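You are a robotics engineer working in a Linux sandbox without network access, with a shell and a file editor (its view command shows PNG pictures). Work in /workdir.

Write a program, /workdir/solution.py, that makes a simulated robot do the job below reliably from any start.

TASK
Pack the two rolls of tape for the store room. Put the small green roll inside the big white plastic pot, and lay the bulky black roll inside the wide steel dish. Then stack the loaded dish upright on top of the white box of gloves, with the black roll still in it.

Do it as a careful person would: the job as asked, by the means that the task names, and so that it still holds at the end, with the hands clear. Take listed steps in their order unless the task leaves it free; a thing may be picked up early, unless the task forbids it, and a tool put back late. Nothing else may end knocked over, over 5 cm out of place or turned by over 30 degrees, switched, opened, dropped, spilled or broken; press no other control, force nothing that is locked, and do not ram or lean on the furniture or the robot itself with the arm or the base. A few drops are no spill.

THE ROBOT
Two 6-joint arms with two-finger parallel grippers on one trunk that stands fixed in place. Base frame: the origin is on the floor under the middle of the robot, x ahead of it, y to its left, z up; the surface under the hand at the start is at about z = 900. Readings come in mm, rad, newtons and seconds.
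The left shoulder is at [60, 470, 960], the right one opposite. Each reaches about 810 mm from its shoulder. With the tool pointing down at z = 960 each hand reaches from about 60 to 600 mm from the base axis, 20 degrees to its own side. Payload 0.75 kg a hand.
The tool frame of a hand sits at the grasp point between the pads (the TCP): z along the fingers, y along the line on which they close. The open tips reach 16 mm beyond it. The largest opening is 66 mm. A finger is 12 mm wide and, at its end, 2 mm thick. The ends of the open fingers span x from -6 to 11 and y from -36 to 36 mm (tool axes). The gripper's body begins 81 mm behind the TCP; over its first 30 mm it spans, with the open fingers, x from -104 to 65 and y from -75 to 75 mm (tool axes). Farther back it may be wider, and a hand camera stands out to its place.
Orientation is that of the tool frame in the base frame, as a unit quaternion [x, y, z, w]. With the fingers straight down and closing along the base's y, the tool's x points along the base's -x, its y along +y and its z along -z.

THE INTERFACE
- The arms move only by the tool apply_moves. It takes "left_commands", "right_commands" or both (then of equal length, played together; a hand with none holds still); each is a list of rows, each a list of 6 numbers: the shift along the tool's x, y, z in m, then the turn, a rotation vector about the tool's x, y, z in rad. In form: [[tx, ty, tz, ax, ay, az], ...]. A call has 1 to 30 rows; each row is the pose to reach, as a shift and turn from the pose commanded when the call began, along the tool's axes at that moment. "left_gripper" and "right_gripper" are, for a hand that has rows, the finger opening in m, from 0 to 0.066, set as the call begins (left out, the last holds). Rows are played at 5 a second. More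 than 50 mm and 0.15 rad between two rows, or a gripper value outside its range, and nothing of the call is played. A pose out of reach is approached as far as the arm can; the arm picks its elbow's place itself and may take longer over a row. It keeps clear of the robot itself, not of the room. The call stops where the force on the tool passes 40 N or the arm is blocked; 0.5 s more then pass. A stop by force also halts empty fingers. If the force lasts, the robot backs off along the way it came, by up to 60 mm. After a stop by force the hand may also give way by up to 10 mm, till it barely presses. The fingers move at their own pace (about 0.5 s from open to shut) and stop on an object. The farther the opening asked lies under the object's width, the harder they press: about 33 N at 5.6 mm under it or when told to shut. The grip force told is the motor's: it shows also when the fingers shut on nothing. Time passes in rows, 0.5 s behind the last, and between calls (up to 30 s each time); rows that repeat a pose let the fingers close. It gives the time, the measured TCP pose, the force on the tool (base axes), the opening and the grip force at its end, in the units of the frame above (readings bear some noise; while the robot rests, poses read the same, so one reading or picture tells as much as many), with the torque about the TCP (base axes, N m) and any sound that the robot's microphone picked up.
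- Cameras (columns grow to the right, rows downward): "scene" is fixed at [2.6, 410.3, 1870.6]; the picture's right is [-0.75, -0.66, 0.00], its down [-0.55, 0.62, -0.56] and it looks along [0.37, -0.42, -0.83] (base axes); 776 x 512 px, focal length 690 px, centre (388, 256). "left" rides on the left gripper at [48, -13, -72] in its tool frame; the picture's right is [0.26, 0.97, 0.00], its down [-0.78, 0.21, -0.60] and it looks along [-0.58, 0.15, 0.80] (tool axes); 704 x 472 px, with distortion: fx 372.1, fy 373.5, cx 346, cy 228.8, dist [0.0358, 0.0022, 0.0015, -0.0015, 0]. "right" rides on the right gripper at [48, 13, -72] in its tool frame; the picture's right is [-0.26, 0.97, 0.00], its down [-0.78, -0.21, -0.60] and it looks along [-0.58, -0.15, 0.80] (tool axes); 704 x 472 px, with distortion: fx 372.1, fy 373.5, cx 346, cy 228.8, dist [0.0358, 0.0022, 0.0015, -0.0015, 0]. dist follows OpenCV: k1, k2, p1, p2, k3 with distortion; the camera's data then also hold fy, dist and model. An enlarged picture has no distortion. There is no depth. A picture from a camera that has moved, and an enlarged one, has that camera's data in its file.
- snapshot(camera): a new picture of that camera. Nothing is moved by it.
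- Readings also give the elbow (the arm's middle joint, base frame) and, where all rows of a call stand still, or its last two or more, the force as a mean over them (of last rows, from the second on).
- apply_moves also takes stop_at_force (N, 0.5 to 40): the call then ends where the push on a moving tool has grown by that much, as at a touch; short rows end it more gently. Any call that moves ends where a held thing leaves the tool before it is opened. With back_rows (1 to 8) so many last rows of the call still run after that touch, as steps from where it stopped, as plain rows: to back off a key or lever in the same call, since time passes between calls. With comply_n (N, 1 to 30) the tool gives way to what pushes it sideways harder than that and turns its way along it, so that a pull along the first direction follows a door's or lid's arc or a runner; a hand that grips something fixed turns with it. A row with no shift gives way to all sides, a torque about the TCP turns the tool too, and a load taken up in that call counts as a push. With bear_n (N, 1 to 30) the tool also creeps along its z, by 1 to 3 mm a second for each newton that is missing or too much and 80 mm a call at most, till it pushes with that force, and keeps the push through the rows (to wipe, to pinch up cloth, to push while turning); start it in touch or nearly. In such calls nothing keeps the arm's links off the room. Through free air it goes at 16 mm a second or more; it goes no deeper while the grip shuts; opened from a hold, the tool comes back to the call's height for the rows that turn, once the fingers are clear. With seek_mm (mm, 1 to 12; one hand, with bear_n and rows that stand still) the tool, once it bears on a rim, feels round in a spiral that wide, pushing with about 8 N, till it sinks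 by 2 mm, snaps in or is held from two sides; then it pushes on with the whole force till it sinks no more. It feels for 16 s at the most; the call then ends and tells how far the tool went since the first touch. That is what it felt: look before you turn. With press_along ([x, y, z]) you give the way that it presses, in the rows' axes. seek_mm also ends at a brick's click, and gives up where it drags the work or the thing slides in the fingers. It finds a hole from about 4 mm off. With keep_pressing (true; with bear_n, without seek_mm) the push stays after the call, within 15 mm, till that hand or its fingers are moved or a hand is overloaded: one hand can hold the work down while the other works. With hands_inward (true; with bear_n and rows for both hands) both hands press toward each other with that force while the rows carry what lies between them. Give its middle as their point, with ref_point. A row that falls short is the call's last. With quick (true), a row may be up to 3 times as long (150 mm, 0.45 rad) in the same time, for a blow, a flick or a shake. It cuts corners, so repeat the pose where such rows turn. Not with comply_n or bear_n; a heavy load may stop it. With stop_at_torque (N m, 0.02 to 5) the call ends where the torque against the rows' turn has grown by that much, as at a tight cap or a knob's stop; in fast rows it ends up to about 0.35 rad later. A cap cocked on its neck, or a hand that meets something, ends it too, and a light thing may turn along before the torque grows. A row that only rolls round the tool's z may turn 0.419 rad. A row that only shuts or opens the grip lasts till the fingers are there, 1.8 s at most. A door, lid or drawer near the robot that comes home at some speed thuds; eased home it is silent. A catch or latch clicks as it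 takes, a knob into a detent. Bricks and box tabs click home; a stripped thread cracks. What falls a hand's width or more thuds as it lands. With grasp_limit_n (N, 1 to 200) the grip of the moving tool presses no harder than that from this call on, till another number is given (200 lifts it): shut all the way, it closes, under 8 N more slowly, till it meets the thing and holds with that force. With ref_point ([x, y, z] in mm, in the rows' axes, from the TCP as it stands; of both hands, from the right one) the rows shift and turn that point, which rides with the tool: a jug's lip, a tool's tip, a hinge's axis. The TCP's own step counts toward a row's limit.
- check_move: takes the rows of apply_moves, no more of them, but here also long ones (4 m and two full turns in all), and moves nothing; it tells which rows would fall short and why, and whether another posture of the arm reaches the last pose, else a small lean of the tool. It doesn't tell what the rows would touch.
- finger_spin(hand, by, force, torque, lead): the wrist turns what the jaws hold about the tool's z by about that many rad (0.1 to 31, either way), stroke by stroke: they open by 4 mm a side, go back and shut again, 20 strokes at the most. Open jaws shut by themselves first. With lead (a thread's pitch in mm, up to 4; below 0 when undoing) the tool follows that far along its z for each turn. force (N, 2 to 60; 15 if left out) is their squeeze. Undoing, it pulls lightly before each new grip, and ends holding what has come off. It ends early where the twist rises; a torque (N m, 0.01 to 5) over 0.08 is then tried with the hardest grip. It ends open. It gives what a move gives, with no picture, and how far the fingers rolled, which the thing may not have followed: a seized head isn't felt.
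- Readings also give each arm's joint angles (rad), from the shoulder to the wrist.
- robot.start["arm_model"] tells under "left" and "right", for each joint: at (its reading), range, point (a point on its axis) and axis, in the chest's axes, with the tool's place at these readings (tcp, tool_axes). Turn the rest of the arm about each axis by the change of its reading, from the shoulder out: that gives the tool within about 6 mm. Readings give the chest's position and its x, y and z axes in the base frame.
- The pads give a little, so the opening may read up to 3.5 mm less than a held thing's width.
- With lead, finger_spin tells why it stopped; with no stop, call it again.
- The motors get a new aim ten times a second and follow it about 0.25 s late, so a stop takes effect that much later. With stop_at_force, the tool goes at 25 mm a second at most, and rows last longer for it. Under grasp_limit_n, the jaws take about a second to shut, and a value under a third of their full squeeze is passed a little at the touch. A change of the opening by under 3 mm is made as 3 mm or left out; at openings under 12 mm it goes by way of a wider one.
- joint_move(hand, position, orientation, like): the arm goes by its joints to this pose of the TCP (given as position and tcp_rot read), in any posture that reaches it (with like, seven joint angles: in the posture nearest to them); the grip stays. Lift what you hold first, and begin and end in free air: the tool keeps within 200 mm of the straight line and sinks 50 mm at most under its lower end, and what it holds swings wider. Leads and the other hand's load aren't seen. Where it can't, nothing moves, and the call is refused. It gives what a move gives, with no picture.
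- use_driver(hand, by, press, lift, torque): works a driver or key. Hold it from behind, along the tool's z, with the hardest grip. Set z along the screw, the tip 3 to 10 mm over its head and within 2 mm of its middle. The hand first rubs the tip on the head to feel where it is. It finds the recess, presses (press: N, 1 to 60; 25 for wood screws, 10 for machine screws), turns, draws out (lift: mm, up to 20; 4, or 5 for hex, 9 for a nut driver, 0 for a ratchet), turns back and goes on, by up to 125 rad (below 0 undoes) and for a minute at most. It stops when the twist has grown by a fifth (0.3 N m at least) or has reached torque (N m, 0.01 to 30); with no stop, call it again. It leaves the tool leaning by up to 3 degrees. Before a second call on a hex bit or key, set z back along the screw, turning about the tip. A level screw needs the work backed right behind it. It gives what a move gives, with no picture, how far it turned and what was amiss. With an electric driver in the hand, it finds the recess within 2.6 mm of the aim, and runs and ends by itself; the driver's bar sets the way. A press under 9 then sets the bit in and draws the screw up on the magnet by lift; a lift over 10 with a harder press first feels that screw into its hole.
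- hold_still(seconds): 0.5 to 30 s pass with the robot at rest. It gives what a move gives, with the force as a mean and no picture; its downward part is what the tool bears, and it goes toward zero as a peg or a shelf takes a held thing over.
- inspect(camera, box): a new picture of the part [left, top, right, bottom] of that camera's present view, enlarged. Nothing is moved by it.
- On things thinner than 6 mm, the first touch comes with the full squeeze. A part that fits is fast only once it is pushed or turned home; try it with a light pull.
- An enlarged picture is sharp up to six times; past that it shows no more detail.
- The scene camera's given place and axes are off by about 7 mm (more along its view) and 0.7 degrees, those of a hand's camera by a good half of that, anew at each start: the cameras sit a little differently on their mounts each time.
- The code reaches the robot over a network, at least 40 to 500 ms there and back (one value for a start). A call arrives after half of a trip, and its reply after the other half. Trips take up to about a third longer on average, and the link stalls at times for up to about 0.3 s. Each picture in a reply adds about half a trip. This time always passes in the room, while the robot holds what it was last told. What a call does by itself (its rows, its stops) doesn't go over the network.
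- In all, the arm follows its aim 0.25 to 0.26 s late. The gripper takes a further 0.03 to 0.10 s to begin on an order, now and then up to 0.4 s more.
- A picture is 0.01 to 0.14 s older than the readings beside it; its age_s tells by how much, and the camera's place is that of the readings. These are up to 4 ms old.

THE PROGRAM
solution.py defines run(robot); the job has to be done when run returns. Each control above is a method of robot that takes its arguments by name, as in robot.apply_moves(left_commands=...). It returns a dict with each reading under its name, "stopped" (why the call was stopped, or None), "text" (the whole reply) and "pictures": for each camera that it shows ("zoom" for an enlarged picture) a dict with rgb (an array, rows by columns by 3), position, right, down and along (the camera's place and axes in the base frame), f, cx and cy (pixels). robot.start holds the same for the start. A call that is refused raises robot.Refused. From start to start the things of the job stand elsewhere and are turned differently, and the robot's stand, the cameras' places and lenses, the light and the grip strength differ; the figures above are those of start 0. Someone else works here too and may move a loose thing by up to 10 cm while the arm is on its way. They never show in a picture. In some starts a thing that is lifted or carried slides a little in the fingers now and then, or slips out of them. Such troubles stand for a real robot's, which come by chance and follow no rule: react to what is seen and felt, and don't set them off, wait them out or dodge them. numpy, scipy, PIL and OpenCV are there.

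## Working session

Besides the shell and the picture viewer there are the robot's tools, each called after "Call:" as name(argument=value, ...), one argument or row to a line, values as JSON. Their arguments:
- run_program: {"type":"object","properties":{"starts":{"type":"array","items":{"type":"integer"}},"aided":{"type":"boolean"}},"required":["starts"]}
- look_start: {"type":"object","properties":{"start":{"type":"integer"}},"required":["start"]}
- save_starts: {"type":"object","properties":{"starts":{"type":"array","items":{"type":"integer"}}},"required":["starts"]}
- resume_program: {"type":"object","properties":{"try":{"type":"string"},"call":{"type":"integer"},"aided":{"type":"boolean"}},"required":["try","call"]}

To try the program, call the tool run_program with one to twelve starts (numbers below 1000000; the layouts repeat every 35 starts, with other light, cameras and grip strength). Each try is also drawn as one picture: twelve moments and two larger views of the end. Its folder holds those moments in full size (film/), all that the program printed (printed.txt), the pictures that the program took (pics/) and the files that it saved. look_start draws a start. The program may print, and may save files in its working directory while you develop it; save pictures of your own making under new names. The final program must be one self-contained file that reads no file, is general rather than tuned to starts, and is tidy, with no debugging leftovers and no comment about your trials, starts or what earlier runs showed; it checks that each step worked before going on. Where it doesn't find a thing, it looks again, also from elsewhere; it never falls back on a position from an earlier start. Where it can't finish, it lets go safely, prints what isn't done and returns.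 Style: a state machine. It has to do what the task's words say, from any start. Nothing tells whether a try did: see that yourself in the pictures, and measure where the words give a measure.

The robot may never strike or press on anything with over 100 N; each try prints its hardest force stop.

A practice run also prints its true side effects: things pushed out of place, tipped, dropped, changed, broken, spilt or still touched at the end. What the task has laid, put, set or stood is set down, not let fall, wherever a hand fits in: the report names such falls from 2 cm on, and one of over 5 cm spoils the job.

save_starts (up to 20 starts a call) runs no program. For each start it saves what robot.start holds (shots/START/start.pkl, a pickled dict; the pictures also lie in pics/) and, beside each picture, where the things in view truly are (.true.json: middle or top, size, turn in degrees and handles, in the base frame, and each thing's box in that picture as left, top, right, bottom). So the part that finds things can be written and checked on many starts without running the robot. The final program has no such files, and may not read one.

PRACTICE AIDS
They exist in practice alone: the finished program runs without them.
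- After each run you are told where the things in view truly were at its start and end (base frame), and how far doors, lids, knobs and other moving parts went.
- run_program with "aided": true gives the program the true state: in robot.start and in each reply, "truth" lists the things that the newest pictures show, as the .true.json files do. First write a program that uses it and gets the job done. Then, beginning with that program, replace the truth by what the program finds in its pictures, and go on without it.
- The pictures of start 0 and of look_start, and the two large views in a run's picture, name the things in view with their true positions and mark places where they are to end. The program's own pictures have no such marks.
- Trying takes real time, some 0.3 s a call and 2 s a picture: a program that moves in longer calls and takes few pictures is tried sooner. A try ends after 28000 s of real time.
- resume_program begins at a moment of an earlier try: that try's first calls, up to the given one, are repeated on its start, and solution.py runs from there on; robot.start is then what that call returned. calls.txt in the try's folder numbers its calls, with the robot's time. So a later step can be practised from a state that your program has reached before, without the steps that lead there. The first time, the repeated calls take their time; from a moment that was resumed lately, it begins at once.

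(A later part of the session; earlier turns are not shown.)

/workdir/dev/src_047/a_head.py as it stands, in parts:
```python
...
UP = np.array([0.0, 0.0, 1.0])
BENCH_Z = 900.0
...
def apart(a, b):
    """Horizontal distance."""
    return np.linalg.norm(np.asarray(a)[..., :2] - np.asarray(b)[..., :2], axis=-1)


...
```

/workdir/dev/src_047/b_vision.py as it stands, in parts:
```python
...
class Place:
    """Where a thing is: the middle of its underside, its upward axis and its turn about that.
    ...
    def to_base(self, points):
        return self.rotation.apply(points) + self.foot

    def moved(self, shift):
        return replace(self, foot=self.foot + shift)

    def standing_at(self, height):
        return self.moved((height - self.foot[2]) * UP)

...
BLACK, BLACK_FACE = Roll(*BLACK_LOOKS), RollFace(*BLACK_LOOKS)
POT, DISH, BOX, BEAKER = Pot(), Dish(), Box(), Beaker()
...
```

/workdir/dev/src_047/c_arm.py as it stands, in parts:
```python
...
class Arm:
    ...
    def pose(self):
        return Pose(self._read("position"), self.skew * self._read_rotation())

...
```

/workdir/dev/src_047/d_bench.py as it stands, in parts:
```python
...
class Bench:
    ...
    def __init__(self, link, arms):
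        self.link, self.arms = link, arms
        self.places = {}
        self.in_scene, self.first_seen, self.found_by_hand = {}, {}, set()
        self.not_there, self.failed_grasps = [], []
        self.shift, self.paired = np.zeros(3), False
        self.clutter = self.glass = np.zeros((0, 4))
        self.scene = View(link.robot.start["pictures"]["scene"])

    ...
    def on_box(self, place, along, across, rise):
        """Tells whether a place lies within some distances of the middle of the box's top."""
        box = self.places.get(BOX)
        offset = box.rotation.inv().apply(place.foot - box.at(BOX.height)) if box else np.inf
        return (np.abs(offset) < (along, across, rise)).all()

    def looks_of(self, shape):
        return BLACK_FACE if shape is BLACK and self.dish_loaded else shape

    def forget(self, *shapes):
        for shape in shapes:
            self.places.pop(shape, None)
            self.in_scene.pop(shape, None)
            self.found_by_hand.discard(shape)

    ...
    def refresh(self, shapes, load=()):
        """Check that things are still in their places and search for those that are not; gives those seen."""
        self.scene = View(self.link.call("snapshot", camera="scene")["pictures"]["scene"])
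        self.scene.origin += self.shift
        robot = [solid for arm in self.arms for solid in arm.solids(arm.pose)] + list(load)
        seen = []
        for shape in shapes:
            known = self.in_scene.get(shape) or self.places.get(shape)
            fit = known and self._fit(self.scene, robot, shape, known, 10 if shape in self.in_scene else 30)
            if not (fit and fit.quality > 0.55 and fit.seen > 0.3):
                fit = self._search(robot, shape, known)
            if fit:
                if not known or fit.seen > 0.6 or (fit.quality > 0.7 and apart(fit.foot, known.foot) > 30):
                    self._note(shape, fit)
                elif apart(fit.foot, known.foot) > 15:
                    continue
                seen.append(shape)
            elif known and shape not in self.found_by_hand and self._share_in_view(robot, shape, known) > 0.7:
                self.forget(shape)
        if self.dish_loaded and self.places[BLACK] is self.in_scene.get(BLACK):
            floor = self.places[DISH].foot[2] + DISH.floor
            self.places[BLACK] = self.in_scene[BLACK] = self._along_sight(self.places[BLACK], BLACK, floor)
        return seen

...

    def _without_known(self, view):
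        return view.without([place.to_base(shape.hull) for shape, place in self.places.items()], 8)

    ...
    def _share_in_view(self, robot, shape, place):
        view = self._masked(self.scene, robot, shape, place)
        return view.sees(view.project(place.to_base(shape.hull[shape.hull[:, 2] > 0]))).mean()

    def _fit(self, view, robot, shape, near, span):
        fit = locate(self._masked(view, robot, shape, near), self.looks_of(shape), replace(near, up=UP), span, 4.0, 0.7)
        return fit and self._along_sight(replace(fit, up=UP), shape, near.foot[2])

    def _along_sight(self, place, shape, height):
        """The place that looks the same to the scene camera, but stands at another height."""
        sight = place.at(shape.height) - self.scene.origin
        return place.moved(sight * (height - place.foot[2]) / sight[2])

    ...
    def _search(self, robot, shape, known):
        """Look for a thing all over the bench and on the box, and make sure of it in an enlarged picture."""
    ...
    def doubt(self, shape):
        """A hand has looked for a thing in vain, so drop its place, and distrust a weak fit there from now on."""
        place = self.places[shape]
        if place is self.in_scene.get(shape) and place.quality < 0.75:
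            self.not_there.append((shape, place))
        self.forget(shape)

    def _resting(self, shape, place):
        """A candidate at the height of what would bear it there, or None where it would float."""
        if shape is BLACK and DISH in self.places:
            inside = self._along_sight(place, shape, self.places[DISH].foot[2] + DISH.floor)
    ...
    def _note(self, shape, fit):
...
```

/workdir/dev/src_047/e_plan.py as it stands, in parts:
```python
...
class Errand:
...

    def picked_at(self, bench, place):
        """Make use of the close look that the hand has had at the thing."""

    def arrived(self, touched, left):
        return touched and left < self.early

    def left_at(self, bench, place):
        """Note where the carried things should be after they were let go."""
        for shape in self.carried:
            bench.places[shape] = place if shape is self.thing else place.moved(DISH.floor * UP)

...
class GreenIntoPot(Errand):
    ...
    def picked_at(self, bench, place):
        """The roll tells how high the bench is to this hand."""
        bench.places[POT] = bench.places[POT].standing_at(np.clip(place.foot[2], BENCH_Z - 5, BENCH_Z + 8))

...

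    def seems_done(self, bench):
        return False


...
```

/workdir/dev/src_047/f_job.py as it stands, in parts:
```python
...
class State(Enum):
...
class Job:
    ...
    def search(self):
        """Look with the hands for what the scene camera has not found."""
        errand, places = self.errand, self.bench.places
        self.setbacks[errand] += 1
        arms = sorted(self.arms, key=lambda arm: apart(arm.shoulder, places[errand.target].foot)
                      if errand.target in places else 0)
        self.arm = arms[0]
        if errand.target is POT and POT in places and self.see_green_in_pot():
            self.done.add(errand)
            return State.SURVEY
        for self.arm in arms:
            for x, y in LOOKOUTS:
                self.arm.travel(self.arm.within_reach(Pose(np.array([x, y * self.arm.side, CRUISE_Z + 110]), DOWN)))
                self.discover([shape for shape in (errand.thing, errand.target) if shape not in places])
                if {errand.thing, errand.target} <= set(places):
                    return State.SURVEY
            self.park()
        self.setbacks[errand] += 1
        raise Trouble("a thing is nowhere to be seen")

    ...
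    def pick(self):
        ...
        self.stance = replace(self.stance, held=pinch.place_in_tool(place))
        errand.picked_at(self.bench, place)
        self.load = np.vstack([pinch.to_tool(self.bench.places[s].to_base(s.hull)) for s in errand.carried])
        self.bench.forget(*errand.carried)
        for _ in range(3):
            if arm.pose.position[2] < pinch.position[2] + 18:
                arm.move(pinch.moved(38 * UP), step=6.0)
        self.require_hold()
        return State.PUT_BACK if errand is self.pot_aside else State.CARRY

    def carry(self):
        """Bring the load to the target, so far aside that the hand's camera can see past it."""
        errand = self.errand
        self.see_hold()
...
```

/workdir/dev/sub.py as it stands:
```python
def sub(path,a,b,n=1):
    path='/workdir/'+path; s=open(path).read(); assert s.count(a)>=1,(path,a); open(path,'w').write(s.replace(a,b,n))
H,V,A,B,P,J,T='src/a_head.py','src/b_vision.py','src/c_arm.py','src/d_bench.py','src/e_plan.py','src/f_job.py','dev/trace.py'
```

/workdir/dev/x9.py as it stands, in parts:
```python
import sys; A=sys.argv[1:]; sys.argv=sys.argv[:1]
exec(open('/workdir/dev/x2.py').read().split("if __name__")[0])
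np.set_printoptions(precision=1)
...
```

```bash
cd /workdir && python - <<'EOF'
import sys; sys.path.insert(0,'/workdir/dev')
from sub import *
sub(B,'''        self.shift, self.paired = np.zeros(3), False
''','''        self.shift, self.paired, self.packed = np.zeros(3), False, False
''')
sub(B,'''    def looks_of(self, shape):''','''    def below(self, point):
        """Where a thing would stand if it fell straight down from a point."""
        place = Place(point, UP).standing_at(BENCH_Z + BOX.height)
        return place if self.on_box(place, BOX.length / 2, BOX.width / 2, 25) else place.standing_at(BENCH_Z)

    def looks_of(self, shape):''')
s=open('/workdir/'+B).read()
a=s.index('        seen = []\n        for shape in shapes:'); b=s.index('        if self.dish_loaded and self.places[BLACK] is self.in_scene.get(BLACK):')
s=s[:a]+'''        seen = []
        for shape in shapes:
            if self._sight(robot, shape):
                seen.append(shape)
            self._keep_packed(seen)
'''+s[b:]
s=s.replace('''    def _without_known(self, view):''','''    def _sight(self, robot, shape):
        """Bring the place of one thing up to date; tells whether the scene camera sees it there."""
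        known = self.in_scene.get(shape) or self.places.get(shape)
        fit = known and self._fit(self.scene, robot, shape, known, 10 if shape in self.in_scene else 30)
        if not (fit and fit.quality > 0.55 and fit.seen > 0.3):
            fit = self._search(robot, shape, known)
        if not fit:
            if known and shape not in self.found_by_hand and self._share_in_view(robot, shape, known) > 0.7:
                self.forget(shape)
            return False
        if not known or fit.seen > 0.6 or (fit.quality > 0.7 and apart(fit.foot, known.foot) > 30):
            self._note(shape, fit)
            return True
        return apart(fit.foot, known.foot) <= 15

    def _keep_packed(self, seen):
        """Once the roll is packed in the dish, either tells where the other is, until a hand sees otherwise."""
        guides = {BLACK, DISH} & set(seen) or {BLACK, DISH} & set(self.places)
        if not self.packed or self.dish_loaded or len(guides) != 1:
            return
        self.forget(*{BLACK, DISH} - guides)
        if DISH in guides:
            self.places[BLACK] = self.places[DISH].moved(DISH.floor * UP)
        else:
            level = BENCH_Z + BOX.height * (self.places[BLACK].foot[2] > BENCH_Z + 40)
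            self.places[DISH] = self._along_sight(self.places[BLACK], BLACK, level + DISH.floor).standing_at(level)

    def _without_known(self, view):''',1)
open('/workdir/'+B,'w').write(s)
sub(B,'''            self.not_there.append((shape, place))
        self.forget(shape)
''','''            self.not_there.append((shape, place))
        if shape in (BLACK, DISH) and self.dish_loaded:
            self.forget(BLACK, DISH)
            self.packed = False
        self.forget(shape)
''')
sub(P,'''    def seems_done(self, bench):
        return bench.dish_loaded
''','''    def picked_at(self, bench, place):
        bench.packed = False

    def seems_done(self, bench):
        return bench.dish_loaded
''')
sub(J,'''            self.done.add(errand)
            return State.FINISH if''','''            self.done.add(errand)
            self.bench.packed = self.errands[1] in self.done
            return State.FINISH if''')
sub(J,'''            return State.PUT_BACK
        self.load = None
''','''            return State.PUT_BACK
        if self.load is not None and self.errand.thing is DISH:
            self.errand.left_at(self.bench, self.bench.below(arm.pose.to_base(self.stance.held.foot)))
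        self.load = None
''')
EOF
awk 'length>120' src/*.py; sed -n '/    def refresh/,/    def map_clutter/p' src/d_bench.py; cat dev/inj_drop.py dev/inj_blind.py
```

```text
    def refresh(self, shapes, load=()):
        """Check that things are still in their places and search for those that are not; gives those seen."""
        self.scene = View(self.link.call("snapshot", camera="scene")["pictures"]["scene"])
        self.scene.origin += self.shift
        robot = [solid for arm in self.arms for solid in arm.solids(arm.pose)] + list(load)
        seen = []
        for shape in shapes:
            if self._sight(robot, shape):
                seen.append(shape)
            self._keep_packed(seen)
        if self.dish_loaded and self.places[BLACK] is self.in_scene.get(BLACK):
            floor = self.places[DISH].foot[2] + DISH.floor
            self.places[BLACK] = self.in_scene[BLACK] = self._along_sight(self.places[BLACK], BLACK, floor)
        return seen

    def map_clutter(self):

_dropped=set()
_oconv=Job.convey
def _conv(self,goal):
    e=self.errand
    if e not in _dropped and e.thing in (GREEN,BLACK):
        _dropped.add(e)
        w=self.planner.route(e,goal,self.load)
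        poses=[self.arm.pose]
        for t in w: poses+=self.arm.line(poses[-1],t,e.speed,5.0,e.may_lean)
        self.arm.play(poses[1:5]+poses[4:5])
        print('   INJECT drop at',self.arm.pose.position)
        self.arm.set_gap(self.arm.gap+9); self.arm.set_gap(0.0)
        raise Trouble('injected drop')
    _oconv(self,goal)
Job.convey=_conv
_oc=Job.check
def _chk(self):
    r=_oc(self); return State.FINISH if r is State.SURVEY and self.errand.thing is BLACK else r
Job.check=_chk

_os=Bench._search
_BL={'n':None}
def _blind(self,robot,shape,known):
    if _BL['n'] is None:
        _BL['n']=int(abs(self.link.robot.start['pictures']['scene']['position'][0]*10))%3
        print('BLIND',_BL['n'])
    hidden=[(POT,GREEN,DISH),(POT,BOX,BLACK),(GREEN,DISH,BOX)][_BL['n']]
    if shape in hidden and known is None and shape not in self.first_seen: return None
    return _os(self,robot,shape,known)
Bench._search=_blind
```

```bash
cd /workdir && ls && wc -l src/*.py && diff -r src dev/src_047 | head -150
```

```text
dev
pics
runs
shots
solution.py
src
start0
view
   60 src/a_head.py
  585 src/b_vision.py
  278 src/c_arm.py
  232 src/d_bench.py
  406 src/e_plan.py
  459 src/f_job.py
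 2020 total
diff -r src/d_bench.py dev/src_047/d_bench.py
19c19
<         self.shift, self.paired, self.packed = np.zeros(3), False, False
---
>         self.shift, self.paired = np.zeros(3), False
34,38d33
<     def below(self, point):
<         """Where a thing would stand if it fell straight down from a point."""
<         place = Place(point, UP).standing_at(BENCH_Z + BOX.height)
<         return place if self.on_box(place, BOX.length / 2, BOX.width / 2, 25) else place.standing_at(BENCH_Z)
< 
92c87,95
<             if self._sight(robot, shape):
---
>             known = self.in_scene.get(shape) or self.places.get(shape)
>             fit = known and self._fit(self.scene, robot, shape, known, 10 if shape in self.in_scene else 30)
>             if not (fit and fit.quality > 0.55 and fit.seen > 0.3):
>                 fit = self._search(robot, shape, known)
>             if fit:
>                 if not known or fit.seen > 0.6 or (fit.quality > 0.7 and apart(fit.foot, known.foot) > 30):
>                     self._note(shape, fit)
>                 elif apart(fit.foot, known.foot) > 15:
>                     continue
94c97,98
<             self._keep_packed(seen)
---
>             elif known and shape not in self.found_by_hand and self._share_in_view(robot, shape, known) > 0.7:
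>                 self.forget(shape)
120,146d123
<     def _sight(self, robot, shape):
<         """Bring the place of one thing up to date; tells whether the scene camera sees it there."""
<         known = self.in_scene.get(shape) or self.places.get(shape)
<         fit = known and self._fit(self.scene, robot, shape, known, 10 if shape in self.in_scene else 30)
<         if not (fit and fit.quality > 0.55 and fit.seen > 0.3):
<             fit = self._search(robot, shape, known)
<         if not fit:
<             if known and shape not in self.found_by_hand and self._share_in_view(robot, shape, known) > 0.7:
<                 self.forget(shape)
<             return False
<         if not known or fit.seen > 0.6 or (fit.quality > 0.7 and apart(fit.foot, known.foot) > 30):
<             self._note(shape, fit)
<             return True
<         return apart(fit.foot, known.foot) <= 15
< 
<     def _keep_packed(self, seen):
<         """Once the roll is packed in the dish, either tells where the other is, until a hand sees otherwise."""
<         guides = {BLACK, DISH} & set(seen) or {BLACK, DISH} & set(self.places)
<         if not self.packed or self.dish_loaded or len(guides) != 1:
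<             return
<         self.forget(*{BLACK, DISH} - guides)
<         if DISH in guides:
<             self.places[BLACK] = self.places[DISH].moved(DISH.floor * UP)
<         else:
<             level = BENCH_Z + BOX.height * (self.places[BLACK].foot[2] > BENCH_Z + 40)
<             self.places[DISH] = self._along_sight(self.places[BLACK], BLACK, level + DISH.floor).standing_at(level)
< 
211,213d187
<         if shape in (BLACK, DISH) and self.dish_loaded:
<             self.forget(BLACK, DISH)
<             self.packed = False
diff -r src/e_plan.py dev/src_047/e_plan.py
174,176d173
<     def picked_at(self, bench, place):
<         bench.packed = False
< 
diff -r src/f_job.py dev/src_047/f_job.py
206d205
<             self.bench.packed = self.errands[1] in self.done
219,220d217
<         if self.load is not None and self.errand.thing is DISH:
<             self.errand.left_at(self.bench, self.bench.below(arm.pose.to_base(self.stance.held.foot)))
```

```bash
cd /workdir && cat src/a_head.py src/d_bench.py
```

```text
"""Pack two rolls of tape: green into the pot, black into the dish, the dish onto the glove box.

Units are mm and degrees in the base frame.  Things are found by fitting their known shapes to
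edges in the pictures: coarsely with the scene camera, finely with the camera of the working hand.
"""
from contextlib import suppress
from copy import copy
from dataclasses import dataclass, replace
from enum import Enum, auto
from functools import cached_property
from itertools import product

import cv2
import numpy as np
from scipy.optimize import least_squares
from scipy.spatial.transform import Rotation as Rot

UP = np.array([0.0, 0.0, 1.0])
BENCH_Z = 900.0
OPEN = 66.0


def pairwise(items):
    return zip(items, items[1:])


def unit(v):
    return v / np.linalg.norm(v, axis=-1, keepdims=True)


def heading(degrees):
    a = np.radians(degrees)
    return np.stack([np.cos(a), np.sin(a), np.zeros_like(a)], axis=-1)


def bearing(v):
    return float(np.degrees(np.arctan2(v[1], v[0])))


def apart(a, b):
    """Horizontal distance."""
    return np.linalg.norm(np.asarray(a)[..., :2] - np.asarray(b)[..., :2], axis=-1)


def angle_between(a, b):
    return float(np.degrees(np.arccos(np.clip(unit(a) @ unit(b), -1, 1))))


def turn_onto(a, b):
    """The shortest rotation that takes direction a to direction b."""
    axis = np.cross(unit(a), unit(b))
    return Rot.from_rotvec(axis / (np.linalg.norm(axis) + 1e-12) * np.radians(angle_between(a, b)))


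def yaw(degrees):
    return Rot.from_euler("z", degrees, degrees=True)


class Trouble(Exception):
    """A step has not worked; the text tells what was seen or felt."""


# ------------------------------------------------------------------------------------- bench

WORK_AREA = np.array([(x, y, BENCH_Z + 20) for x in range(260, 661, 50) for y in range(-480, 481, 60)])


class Bench:
    """Where the things are, kept up to date with the scene camera.

    That camera's mounting is uncertain, so it is shifted till it agrees with the working hand.
    """

    def __init__(self, link, arms):
        self.link, self.arms = link, arms
        self.places = {}
        self.in_scene, self.first_seen, self.found_by_hand = {}, {}, set()
        self.not_there, self.failed_grasps = [], []
        self.shift, self.paired, self.packed = np.zeros(3), False, False
        self.clutter = self.glass = np.zeros((0, 4))
        self.scene = View(link.robot.start["pictures"]["scene"])

    @property
    def dish_loaded(self):
        roll, dish = self.places.get(BLACK), self.places.get(DISH)
        return bool(roll and dish and apart(roll.foot, dish.foot) < 60)

    def on_box(self, place, along, across, rise):
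        """Tells whether a place lies within some distances of the middle of the box's top."""
        box = self.places.get(BOX)
        offset = box.rotation.inv().apply(place.foot - box.at(BOX.height)) if box else np.inf
        return (np.abs(offset) < (along, across, rise)).all()

    def below(self, point):
        """Where a thing would stand if it fell straight down from a point."""
        place = Place(point, UP).standing_at(BENCH_Z + BOX.height)
        return place if self.on_box(place, BOX.length / 2, BOX.width / 2, 25) else place.standing_at(BENCH_Z)

    def looks_of(self, shape):
        return BLACK_FACE if shape is BLACK and self.dish_loaded else shape

    def forget(self, *shapes):
        for shape in shapes:
            self.places.pop(shape, None)
            self.in_scene.pop(shape, None)
            self.found_by_hand.discard(shape)

    def columns(self, without=()):
        """The known things as upright cylinders."""
        columns = [np.zeros((0, 4))]
        for shape, place in self.places.items():
            if shape not in without:
                middles = place.to_base(shape.columns[:, :3] * (1, 1, 0))
                columns.append(np.column_stack([middles[:, :2], shape.columns[:, 2],
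                                                place.foot[2] + shape.columns[:, 3]]))
        return np.vstack(columns)

    def in_front_of(self, shape, place, eye):
        """The other things that may hide part of a thing from an eye."""
        def distance(s, p):
            return np.linalg.norm(p.at(s.height) - eye)

        return [p.to_base(s.hull) for s, p in self.places.items()
                if s is not shape and (s, shape) != (DISH, BLACK) and place.foot[2] < p.foot[2] + s.height - 15
                and (distance(s, p) < distance(shape, place) or (s, shape) == (BLACK, DISH))]

    def pair(self, shape, by_hand):
        """Shift the scene camera, and all that it has seen, so that it sees a thing where the hand does.

        Unless the camera sees the thing at this moment, a wide difference means that the thing was moved.
        """
        in_view = shape in self.refresh([shape])
        if shape in self.in_scene:
            error = (by_hand.foot - self.in_scene[shape].foot) * (1, 1, 0)
            if np.linalg.norm(self.shift + error) < 48 and (in_view or not self.paired or np.linalg.norm(error) < 22):
                self.shift, self.paired = self.shift + error, True
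                self.in_scene, self.first_seen = ({s: p.moved(error) for s, p in places.items()}
                                                  for places in (self.in_scene, self.first_seen))
                self.clutter, self.glass = self.clutter + (*error, 0), self.glass + (*error, 0)
                self.places.update(self.in_scene)
            else:
                del self.in_scene[shape]
        self.places[shape] = by_hand

    def refresh(self, shapes, load=()):
        """Check that things are still in their places and search for those that are not; gives those seen."""
        self.scene = View(self.link.call("snapshot", camera="scene")["pictures"]["scene"])
        self.scene.origin += self.shift
        robot = [solid for arm in self.arms for solid in arm.solids(arm.pose)] + list(load)
        seen = []
        for shape in shapes:
            if self._sight(robot, shape):
                seen.append(shape)
            self._keep_packed(seen)
        if self.dish_loaded and self.places[BLACK] is self.in_scene.get(BLACK):
            floor = self.places[DISH].foot[2] + DISH.floor
            self.places[BLACK] = self.in_scene[BLACK] = self._along_sight(self.places[BLACK], BLACK, floor)
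        return seen

    def map_clutter(self):
        """Find what else stands about.  In front of the nearest thing, the bench's edge would pass for clutter."""
        view = self.scene.without([solid for arm in self.arms for solid in arm.solids(arm.pose)], 20)
        front = min([400.0] + [place.foot[0] for place in self.places.values()])
        self.clutter = clutter(self._without_known(view), front)
        self.map_glass(view)

    def map_glass(self, view):
        view = self._without_known(view)
        for place in survey(view, BEAKER):
            fit = locate(view, BEAKER, place, 6, 4.0, 1.0)
            if fit and fit.quality > 0.6 and fit.seen > 0.25 and self._has_room(BEAKER, fit):
                self.glass = BEAKER.columns + (*fit.at(BEAKER.height)[:2], 0, BENCH_Z)
                return

    def hidden_by(self, arm, pose):
        """The share of the work area and of the known things that an arm would hide from the scene camera."""
        points = np.vstack([WORK_AREA, *(place.to_base(shape.hull) for shape, place in self.places.items())])
        return 1 - self.scene.without(arm.solids(pose), 25).sees(self.scene.project(points)).mean()

    def _sight(self, robot, shape):
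        """Bring the place of one thing up to date; tells whether the scene camera sees it there."""
        known = self.in_scene.get(shape) or self.places.get(shape)
        fit = known and self._fit(self.scene, robot, shape, known, 10 if shape in self.in_scene else 30)
        if not (fit and fit.quality > 0.55 and fit.seen > 0.3):
            fit = self._search(robot, shape, known)
        if not fit:
            if known and shape not in self.found_by_hand and self._share_in_view(robot, shape, known) > 0.7:
                self.forget(shape)
            return False
        if not known or fit.seen > 0.6 or (fit.quality > 0.7 and apart(fit.foot, known.foot) > 30):
            self._note(shape, fit)
            return True
        return apart(fit.foot, known.foot) <= 15

    def _keep_packed(self, seen):
        """Once the roll is packed in the dish, either tells where the other is, until a hand sees otherwise."""
        guides = {BLACK, DISH} & set(seen) or {BLACK, DISH} & set(self.places)
        if not self.packed or self.dish_loaded or len(guides) != 1:
            return
        self.forget(*{BLACK, DISH} - guides)
        if DISH in guides:
            self.places[BLACK] = self.places[DISH].moved(DISH.floor * UP)
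        else:
            level = BENCH_Z + BOX.height * (self.places[BLACK].foot[2] > BENCH_Z + 40)
            self.places[DISH] = self._along_sight(self.places[BLACK], BLACK, level + DISH.floor).standing_at(level)

    def _without_known(self, view):
        return view.without([place.to_base(shape.hull) for shape, place in self.places.items()], 8)

    def _masked(self, view, robot, shape, place):
        return view.without(robot, 8 if self.paired else 15).without(self.in_front_of(shape, place, view.origin), 2)

    def _share_in_view(self, robot, shape, place):
        view = self._masked(self.scene, robot, shape, place)
        return view.sees(view.project(place.to_base(shape.hull[shape.hull[:, 2] > 0]))).mean()

    def _fit(self, view, robot, shape, near, span):
        fit = locate(self._masked(view, robot, shape, near), self.looks_of(shape), replace(near, up=UP), span, 4.0, 0.7)
        return fit and self._along_sight(replace(fit, up=UP), shape, near.foot[2])

    def _along_sight(self, place, shape, height):
        """The place that looks the same to the scene camera, but stands at another height."""
        sight = place.at(shape.height) - self.scene.origin
        return place.moved(sight * (height - place.foot[2]) / sight[2])

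    def _zoom(self, shape, place):
        pixels = self.scene.project(place.to_base(shape.hull))
        size = np.array(self.scene.usable.shape[::-1])
        half = size * min(max(0.75 * (np.ptp(pixels, axis=0) / size).max(), 0.09), 0.45)
        middle = np.clip((pixels.min(axis=0) + pixels.max(axis=0)) / 2, half, size - half)
        box = [int(v) for v in (*(middle - half), *(middle + half))]
        view = View(self.link.call("inspect", camera="scene", box=box)["pictures"]["zoom"], self.scene.white)
        view.origin += self.shift
        return view

    def _has_room(self, shape, place):
        """Tells whether a candidate keeps clear of the known things on its own level."""
        nested = (BLACK, DISH) if shape in (BLACK, DISH) else (shape,)
        stacked = [s for s, p in self.places.items() if abs(p.foot[2] - place.foot[2]) > 40]
        return room(place.at(15)[None], self.columns(without=(*nested, *stacked)))[0] > 0.5 * shape.radius

    def _search(self, robot, shape, known):
        """Look for a thing all over the bench and on the box, and make sure of it in an enlarged picture."""
        view, candidates = self.scene.without(robot, 8), []
        if shape is DISH and BLACK in self.places:
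            view = view.without([self.places[BLACK].to_base(BLACK.hull)], 2)
        for height in [BENCH_Z] + [BENCH_Z + BOX.height] * (shape in (GREEN, BLACK, DISH)):
            for place in survey(view, BLACK_FACE if shape is BLACK else shape, height):
                place = self._resting(shape, place)
                if place and self._has_room(shape, place):
                    candidates.append(self._fit(self.scene, robot, shape, place, 6))
        best = None
        for place in sorted(filter(None, candidates), key=lambda p: -p.quality)[:3]:
            if place.quality > 0.3 and not (best and best.quality > 0.72):
                fit = self._fit(self._zoom(shape, place), robot, shape, place, 10)
                if fit and self._credible(shape, fit, known) and not (best and best.quality > fit.quality):
                    best = fit
        return best

    def _credible(self, shape, fit, known):
        """A fit has to be a better one far from the known place, half hidden, or where a hand has looked in vain."""
        in_vain = any(s is shape and apart(p.foot, fit.foot) < 25 for s, p in self.not_there)
        unlikely = apart(known.foot, fit.foot) > 150 if known else fit.seen < 0.5
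        return fit.seen > 0.3 and fit.quality > (0.75 if in_vain or unlikely else 0.58)

    def doubt(self, shape):
        """A hand has looked for a thing in vain, so drop its place, and distrust a weak fit there from now on."""
        place = self.places[shape]
        if place is self.in_scene.get(shape) and place.quality < 0.75:
            self.not_there.append((shape, place))
        if shape in (BLACK, DISH) and self.dish_loaded:
            self.forget(BLACK, DISH)
            self.packed = False
        self.forget(shape)

    def _resting(self, shape, place):
        """A candidate at the height of what would bear it there, or None where it would float."""
        if shape is BLACK and DISH in self.places:
            inside = self._along_sight(place, shape, self.places[DISH].foot[2] + DISH.floor)
            if apart(inside.foot, self.places[DISH].foot) < 20:
                return inside
        borne = place.foot[2] < BENCH_Z + 20 or self.on_box(place, BOX.length / 2 - 20, BOX.width / 2 - 20, 25)
        return place if borne else None

    def _note(self, shape, fit):
        self.first_seen.setdefault(shape, fit)
        self.found_by_hand.discard(shape)
        before = self.in_scene.get(shape) or self.places.get(shape)
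        if shape not in self.in_scene or apart(fit.foot, before.foot) > 6:
            self.in_scene[shape] = fit
        if before is None or apart(fit.foot, before.foot) > 6:
            self.places[shape] = fit
```

```bash
cd /workdir && cat src/e_plan.py
```

```text
# ----------------------------------------------------------------------------------- errands

AZIMUTHS = range(0, 360, 15)
PITCHES = (0, -12, 12, -24, 24, -36, 36, -46, 46)


@dataclass(frozen=True)
class Stance:
    """Where on a round wall the hand stands, which finger is outside, and how it leans along the wall.

    Once the thing is held, its place in the tool frame tells how the hand has to stand.
    """
    azimuth: float
    side: int
    pitch: float
    held: Place = None


@dataclass(frozen=True)
class Grip:
    """A pinch on the wall of a round thing, with one finger inside and one outside."""
    radius: float
    height: float
    depth: float
    flare: float
    slope: float
    wall: float
    entry_gap: float
    release_gap: float
    shallowing: float = 0.0

    def shallows(self, stance):
        """How much less deep a leaning finger goes, since its broad side would wedge in a narrow bore."""
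        return min(self.shallowing * max(stance.pitch, -0.3 * stance.pitch), 10)

    def rotation(self, stance):
        outward, flare = heading(stance.azimuth), np.radians(self.flare)
        along = -np.cos(flare) * UP - np.sin(flare) * outward
        across = stance.side * (np.cos(flare) * outward - np.sin(flare) * UP)
        upright = Rot.from_matrix(np.column_stack([np.cross(across, along), across, along]))
        return upright * Rot.from_euler("y", stance.pitch, degrees=True)

    def back(self, stance):
        """The direction in which the fingers slide off the wall."""
        return unit(UP + np.tan(np.radians(self.slope)) * heading(stance.azimuth))

    def pose(self, place, stance, off=0.0):
        tilt = turn_onto(UP, place.up)
        rotation = tilt * self.rotation(stance)
        if stance.held:
            rotation = turn_onto(rotation.apply(stance.held.up), place.up) * rotation
            return Pose(place.foot - rotation.apply(stance.held.foot), rotation)
        pinch = self.radius * heading(stance.azimuth) + self.height * UP
        pinch += (off + self.shallows(stance)) * self.back(stance)
        return Pose(place.foot + tilt.apply(pinch) - rotation.apply(TIP - self.depth / 2 * UP), rotation)

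    def holds(self, gap):
        return 0.5 * self.wall < gap < self.wall + 9


class Errand:
    """Taking a thing to a target and leaving it there.

    The landmark is what the hand looks at first.  The leeway is how far from its noted place the
    loaded hand may see the target.  The descent lists the heights over the final pose that the
    hand feels its way through.
    """
    may_lean, speed, weight = False, 18.0, 0.0

    def stances(self, picked):
        return [replace(picked, azimuth=azimuth) for azimuth in AZIMUTHS]

    def pose(self, arm, target, stance, height):
        return self.grip.pose(Place(target.foot + (self.rest + height) * UP, UP), stance)

    def drawback(self, arm, target, stance):
        return 0.0

    def way_out(self, arm, target, stance):
        return [arm.pose.moved(self.grip.back(stance) * (self.grip.depth + 30))]

    def roll_cost(self, degrees):
        return 0.03 * abs(degrees) + (0.0 if self.may_lean else 0.8) * max(abs(degrees) - 90, 0)

    def spots(self, origin, picked):
        """The drawback, the place and the stance for each way of setting the thing down where it came from."""
        shifts = [np.zeros(3)] + [r * s for r in (40, 80) for s in SPOKES[::9] if origin.foot[2] < BENCH_Z + 30]
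        stances = [replace(picked, azimuth=picked.azimuth + turn) for turn in AZIMUTHS[::2]]
        return [(0.5 * np.linalg.norm(shift), Place(origin.foot + shift, UP), stance)
                for shift in shifts for stance in stances]

    def picked_at(self, bench, place):
        """Make use of the close look that the hand has had at the thing."""

    def arrived(self, touched, left):
        return touched and left < self.early

    def left_at(self, bench, place):
        """Note where the carried things should be after they were let go."""
        for shape in self.carried:
            bench.places[shape] = place if shape is self.thing else place.moved(DISH.floor * UP)

    def delivered(self, bench):
        self.left_at(bench, Place(bench.places[self.target].foot + self.rest * UP, UP))


class GreenIntoPot(Errand):
    """The hand goes in till its body is just over the rim, which is as deep as it fits."""
    words = "putting the green roll inside the pot"
    thing, target, carried, landmark = GREEN, POT, (GREEN,), GREEN
    may_lean, leeway = True, 45
    grip = Grip(radius=24.2, height=12.5, depth=13, flare=0, slope=0, wall=13.4, entry_gap=38, release_gap=21)
    hover, descent, early = 125, (112, 102, 92, 82, 60, 40, 24, 14, 8, 4, 0), 12

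    def stances(self, picked):
        return [replace(picked, azimuth=azimuth, pitch=pitch)
                for azimuth in AZIMUTHS for pitch in (0, -7, 7, -14, 14, -22, 22)]

    def pose(self, arm, target, stance, height):
        rotation = self.grip.rotation(stance)
        depth = rotation.apply(np.vstack([RAIL, CAMERA_BLOCK]))[:, 2].min()
        level = target.foot[2] + POT.height + 1.5 - depth + height
        middle = np.array([TIP[0], -9.0 * stance.side, np.interp(height, (0, 100), (-15, 12))])

        def centred(rotation):
            return Pose(np.append((target.foot - rotation.apply(middle))[:2], level), rotation)

        return centred(arm.within_reach(centred(rotation)).rotation if height else rotation)

    def drawback(self, arm, target, stance):
        """A leaning hand cannot go as deep as an upright one."""
        return 1.5 * (self.pose(arm, target, stance, 0).position[2] - target.foot[2] - 60.5)

    def way_out(self, arm, target, stance):
        return [self.pose(arm, target, stance, height) for height in (20, 50, 85, self.hover)]

    def picked_at(self, bench, place):
        """The roll tells how high the bench is to this hand."""
        bench.places[POT] = bench.places[POT].standing_at(np.clip(place.foot[2], BENCH_Z - 5, BENCH_Z + 8))

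    def arrived(self, touched, left):
        return left < self.early

    def delivered(self, bench):
        """The pot hides the roll from the scene camera, so its place is not noted."""

    def seems_done(self, bench):
        return False


class BlackIntoDish(Errand):
    """Towards the end of the arm's reach the roll is tipped a little, and lands on its near edge."""
    words = "laying the black roll inside the dish"
    thing, target, carried, landmark = BLACK, DISH, (BLACK,), DISH
    rest, weight, leeway = DISH.floor, 2.0, 16
    grip = Grip(radius=47.7, height=32.0, depth=32, flare=0, slope=0, wall=18.9, entry_gap=40, release_gap=28,
                shallowing=0.3)
    hover, descent, early = 66, (50, 40, 31, 25, 19, 14, 10, 7, 4, 1, -2, -5, -8, -11, -14), 17

    def _tip(self, arm, target, stance, height):
        slack = arm.slack(super().pose(arm, target, stance, max(height, 10)), most_roll=np.inf)
        return np.clip((19 - slack) / 1.3, 0, 20)

    def pose(self, arm, target, stance, height):
        tip = self._tip(arm, target, stance, height)
        foot = target.foot + (self.rest + height + BLACK.radius * np.sin(np.radians(tip))) * UP
        return self.grip.pose(Place(foot, arm.leaned(Rot.identity(), foot, tip).apply(UP)), stance)

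    def drawback(self, arm, target, stance):
        return 0.12 * self._tip(arm, target, stance, 0) ** 2

    def picked_at(self, bench, place):
        bench.packed = False

    def seems_done(self, bench):
        return bench.dish_loaded

    def is_done(self, bench):
        if not bench.dish_loaded:
            return False
        roll, dish = bench.places[BLACK], bench.places[DISH]
        return roll.tilt < 8 and np.linalg.norm(roll.foot - dish.at(DISH.floor)) < 11


class DishOntoBox(Errand):
    """The hand flares out more than the wall does, which makes up for the sag of the loaded dish."""
    words = "stacking the loaded dish on the box of gloves"
    thing, target, carried, landmark = DISH, BOX, (DISH, BLACK), BOX
    rest, weight, speed, leeway = BOX.height, 4.5, 14.0, 26
    grip = Grip(radius=69.5, height=30.2, depth=25, flare=26, slope=19, wall=2.4, entry_gap=14, release_gap=15)
    hover, descent, early = 42, (33, 26, 20, 15, 11, 8, 5, 2, -1, -4, -7, -10, -13, -16, -19, -22), 21

    def pose(self, arm, target, stance, height):
        """The dish lands on its far side first, and at the end of the arm's reach it goes a little nearer."""
        strain = np.clip((18 - arm.slack(super().pose(arm, target, stance, self.hover))) / 7, 0, 1)
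        corner = np.sign(target.rotation.inv().apply(arm.shoulder - target.foot)) * (20, 6, 0)
        pose = super().pose(arm, target.moved(strain * target.rotation.apply(corner)), stance, height)
        dip = np.interp(height, (15, self.hover), (5, 0)) * np.cross(heading(stance.azimuth), UP)
        return Pose(pose.position, Rot.from_rotvec(dip, degrees=True) * pose.rotation)

    def picked_at(self, bench, place):
        """A picture tells the height of the box only roughly, but it stands on the bench."""
        box = bench.places[BOX]
        bench.places[BOX] = box.standing_at(np.clip(box.foot[2], BENCH_Z - 4, BENCH_Z + 4))

    def seems_done(self, bench):
        return bench.on_box(bench.places[DISH], BOX.length / 2, BOX.width / 2, 25)

    def is_done(self, bench):
        return bench.dish_loaded and bench.places[DISH].tilt < 6 and bench.on_box(bench.places[DISH], 42, 24, 15)


class PotAside(Errand):
    """A pot that leaves the hand no room at a thing is set back where it first stood, or a little beside that.

    This is done only once, and without turning the pot.
    """
    words = "setting the pot aside"
    thing, target, carried = POT, POT, (POT,)
    rest, weight, hover = 0.0, 1.0, 45
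    grip = Grip(radius=60.3, height=118.0, depth=24, flare=3.5, slope=3.5, wall=2.0, entry_gap=26, release_gap=16)

    def __init__(self):
        self.crowded = self.home = None

    def may_free(self, bench, shape):
        self.crowded = bench.places[shape].foot
        return (self.home is None and POT in bench.places
                and apart(bench.places[POT].foot, self.crowded) < POT.radius + shape.radius + 57)

    def stances(self, picked):
        return [picked]

    def picked_at(self, bench, place):
        shift = (bench.first_seen.get(POT, place).foot - place.foot) * (1, 1, 0)
        self.home = place.foot + shift * (np.linalg.norm(shift) > 25)

    def spots(self, origin, picked):
        feet = [self.home + distance * spoke for distance in (0, 18, 35) for spoke in SPOKES[::6]]
        return [(3 * max(190 - apart(foot, self.crowded), 0) + apart(foot, self.home), Place(foot, UP), picked)
                for foot in feet]


# ---------------------------------------------------------------------------------- planning

CRAMPED, IMPOSSIBLE = 110.0, 1000.0
SIGHT = unit(np.array([-0.32, 0.0, 0.95]))


def cheapest(options):
    return min(options, key=lambda option: option[0])


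class Planner:
    """Chooses poses and routes of one arm by their cost in reach and in room."""

    def __init__(self, bench, arm):
        self.bench, self.arm = bench, arm

    def strain(self, pose):
        slack = self.arm.slack(pose)
        return 0.11 * np.clip(25 - slack, 0, 40) ** 2 + 0.7 * np.clip(16 - slack, 0, 16) ** 2 + IMPOSSIBLE * (slack < 0)

    def cost(self, poses, points, known):
        total = 0.0
        for pose in poses:
            outline = pose.to_base(points)
            clear = min(room(outline, known).min(), pose.to_base(BODY)[:, 2].min() - BENCH_Z)
            nearby = self.bench.clutter[apart(self.bench.clutter, pose.position) < 200]
            total += (self.strain(pose) + 0.06 * max(30 - clear, 0) ** 2 + IMPOSSIBLE * (clear < 0)
                      + 0.12 * max(20 - room(outline, self.bench.glass).min(), 0) ** 2
                      + 0.15 * np.maximum(20 - room(outline, nearby), 0).sum())
        return total

    def placings(self, errand, picked, load=np.zeros((0, 3))):
        """The cost, the stance and the hand's roll for each way of leaving a thing that was picked in a stance."""
        target = self.bench.places[errand.target]
        points = np.vstack([hand_points(errand.grip.release_gap), load])
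        known = self.bench.columns(without=(errand.target, errand.thing, BLACK))

        def option(stance):
            low = errand.pose(self.arm, target, stance, 0)
            if self.arm.slack(low) < 0:
                return 3 * IMPOSSIBLE, stance, 0.0
            high = errand.pose(self.arm, target, stance, errand.hover)
            cost = self.cost([low, high], points, known) + errand.drawback(self.arm, target, stance)
            return cost, stance, self.arm.roll(low)

        return [option(stance) for stance in errand.stances(picked)]

    def placing(self, errand, picked, load):
        """The cost and the stance for leaving what the hand holds."""
        now = self.arm.roll(self.arm.pose)
        return cheapest((cost + errand.roll_cost(roll - now), stance)
                        for cost, stance, roll in self.placings(errand, picked, load))

    def picking(self, errand):
        """The cost of an errand, the stance for picking its thing and the stance for leaving it."""
        grip, place = errand.grip, self.bench.places[errand.thing]
        nested = errand.thing in (BLACK, DISH) and self.bench.dish_loaded
        known = self.bench.columns(without=(BLACK, DISH) if nested else (errand.thing,))
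        narrow, wide = hand_points(grip.entry_gap), hand_points(OPEN)

        def option(stance):
            low, hover = grip.pose(place, stance), grip.pose(place, stance, grip.depth + 30)
            if self.arm.slack(low) < 0:
                return 3 * IMPOSSIBLE, stance, 0.0
            higher = self.arm.within_reach(hover.moved(60 * UP))
            cost = self.cost([low], narrow, known) + self.cost([hover, higher], wide, known)
            likeness = sum(max(1 - low.turn_to(failed) / 50 - apart(low.position, failed.position) / 80, 0)
                           for failed in self.bench.failed_grasps)
            poor_view = max(-24 - stance.pitch, 0) * (stance.side == self.arm.side)
            cost += 0.012 * stance.pitch ** 2 + 2 * grip.shallows(stance) + 1.2 * poor_view + 50 * likeness
            return cost, stance, self.arm.roll(low)

        best = (np.inf, None, None)
        for pitch, side in product(PITCHES, (1, -1)):
            picks = [option(Stance(azimuth, side, pitch)) for azimuth in AZIMUTHS]
            price, stance, _ = cheapest(picks)
            if price < best[0]:
                pairs = product(picks, self.placings(errand, stance))
                best = cheapest([best, *((a[0] + b[0] + errand.roll_cost(b[2] - a[2]), a[1], b[1]) for a, b in pairs)])
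        return best

    def viewpoints(self, shape, like):
        """Poses from which the hand's camera has a clear view of a thing, first those turned like a given one."""
        top = self.bench.places[shape].at(shape.height)
        known = self.bench.columns(without=(BLACK, DISH, BOX) if shape in (BLACK, DISH, BOX) else (shape,))
        upright = turn_onto(like.apply(UP), -UP) * like

        def option(turn, lean):
            rotation = self.arm.leaned(yaw(turn) * upright, top, lean)
            sight = rotation.apply(SIGHT)
            pose = Pose(top - sight * max(175, (CRUISE_Z - top[2]) / max(-sight[2], 0.4)), rotation)
            ray = np.linspace(top, pose.to_base(self.arm.camera.origin), 12)[2:]
            return (self.cost([pose], BODY, known) + np.maximum(30 - room(ray, known), 0).max()
                    + 0.05 * abs(turn) + 0.15 * lean + 0.4 * max(angle_between(sight, -UP) - 20, 0)), pose

        options = [cheapest(option(turn, lean) for lean in range(0, 50, 8)) for turn in range(-135, 181, 45)]
        return [pose for cost, pose in sorted(options, key=lambda option: option[0]) if cost < IMPOSSIBLE]

    def glance(self, errand, stance, load, view, share):
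        """A pose near the hover from which a share of the target shows, in a view masked like the present one."""
        target, here = self.bench.places[errand.target], self.arm.pose
        hover = errand.pose(self.arm, target, stance, errand.hover)
        outline = target.to_base(np.vstack([edge.points for edge in errand.target.edges(1000 * UP)]))
        points, known = np.vstack([hand_points(errand.grip.wall), load]), self.bench.columns()

        def option(shift):
            pose = hover.moved(shift)
            shown = view.sees(view.project(here.to_base(pose.to_tool(outline)))).mean()
            return 140 * max(share - shown, 0) + 0.1 * np.linalg.norm(shift) + self.cost([pose], points, known), pose

        asides = [np.zeros(3)] + [distance * s for distance in (25, 50, 75, 105) for s in SPOKES[::6]]
        return cheapest(option(aside + rise * UP) for aside in asides for rise in (0, 30))[1]

    def route(self, errand, goal, load):
        """Waypoints that take a load to a goal as low and as straight as there is room for."""
        start, points = self.arm.pose, np.vstack([hand_points(errand.grip.wall), load])
        known = self.bench.columns(without=(errand.thing,))
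        middle = self.arm.between(start, goal, 2, errand.may_lean)[0]
        aside = np.cross(UP, heading(bearing(goal.position - start.position)))

        def reachable(pose):
            return self.arm.within_reach(pose) if errand.may_lean else pose

        options = []
        for rise, detour, stay_high in product((0, 30, 60, 90, 120), (0, -70, 70, -140, 140), (False, True)):
            height = max(start.position[2], goal.position[2]) + rise
            bias = 0.25 * rise + 0.06 * abs(detour)
            if (stay_high and not rise) or (options and bias > min(option[0] for option in options)):
                continue
            waypoints = [reachable(p.raised_to(height)) for p in (start, middle.moved(detour * aside), goal)]
            waypoints = waypoints[:2 + stay_high] + [goal]
            poses = [p for a, b in zip([start] + waypoints, waypoints)
                     for p in self.arm.line(a, b, 25.0, 20.0, errand.may_lean)]
            options.append((0.3 * self.cost(poses, points, known) + bias, waypoints))
        cost, waypoints = cheapest(options)
        if cost > IMPOSSIBLE:
            raise Trouble(f"there is no free way for the {errand.thing.name}")
        return waypoints

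    def free_spot(self, errand, origin, picked, load):
        """A place at or near the origin where a load can be set down, and the stance for that."""
        points, known = np.vstack([hand_points(errand.grip.release_gap), load]), self.bench.columns()
        known, here = known[known[:, 3] > origin.foot[2] + 12], self.arm.pose

        def option(drawback, spot, stance):
            low, high = (errand.grip.pose(spot.moved(height * UP), stance) for height in (0, 45))
            way = [] if errand.may_lean else self.arm.between(here, high.raised_to(here.position[2]), 8, lean=False)
            effort = 0.3 * sum(map(self.strain, way)) + errand.roll_cost(self.arm.roll(low) - self.arm.roll(here))
            towards_edge = max(min(origin.foot[0], 320) - spot.foot[0], 0)
            return self.cost([low, high], points, known) + effort + drawback + 2 * towards_edge, spot, stance

        return cheapest(option(*way) for way in errand.spots(origin, picked))[1:]

    def parking(self):
        """A pose beside the work area where the arm hides least from the scene camera."""
        def option(swing):
            turn = yaw(self.arm.side * swing)
            pose = Pose(self.arm.shoulder + turn.apply([240.0, 0, 200]), turn * DOWN)
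            return self.bench.hidden_by(self.arm, pose) + swing / 2000, pose

        return cheapest(option(swing) for swing in (0, 40, 80, 110))[1]
```

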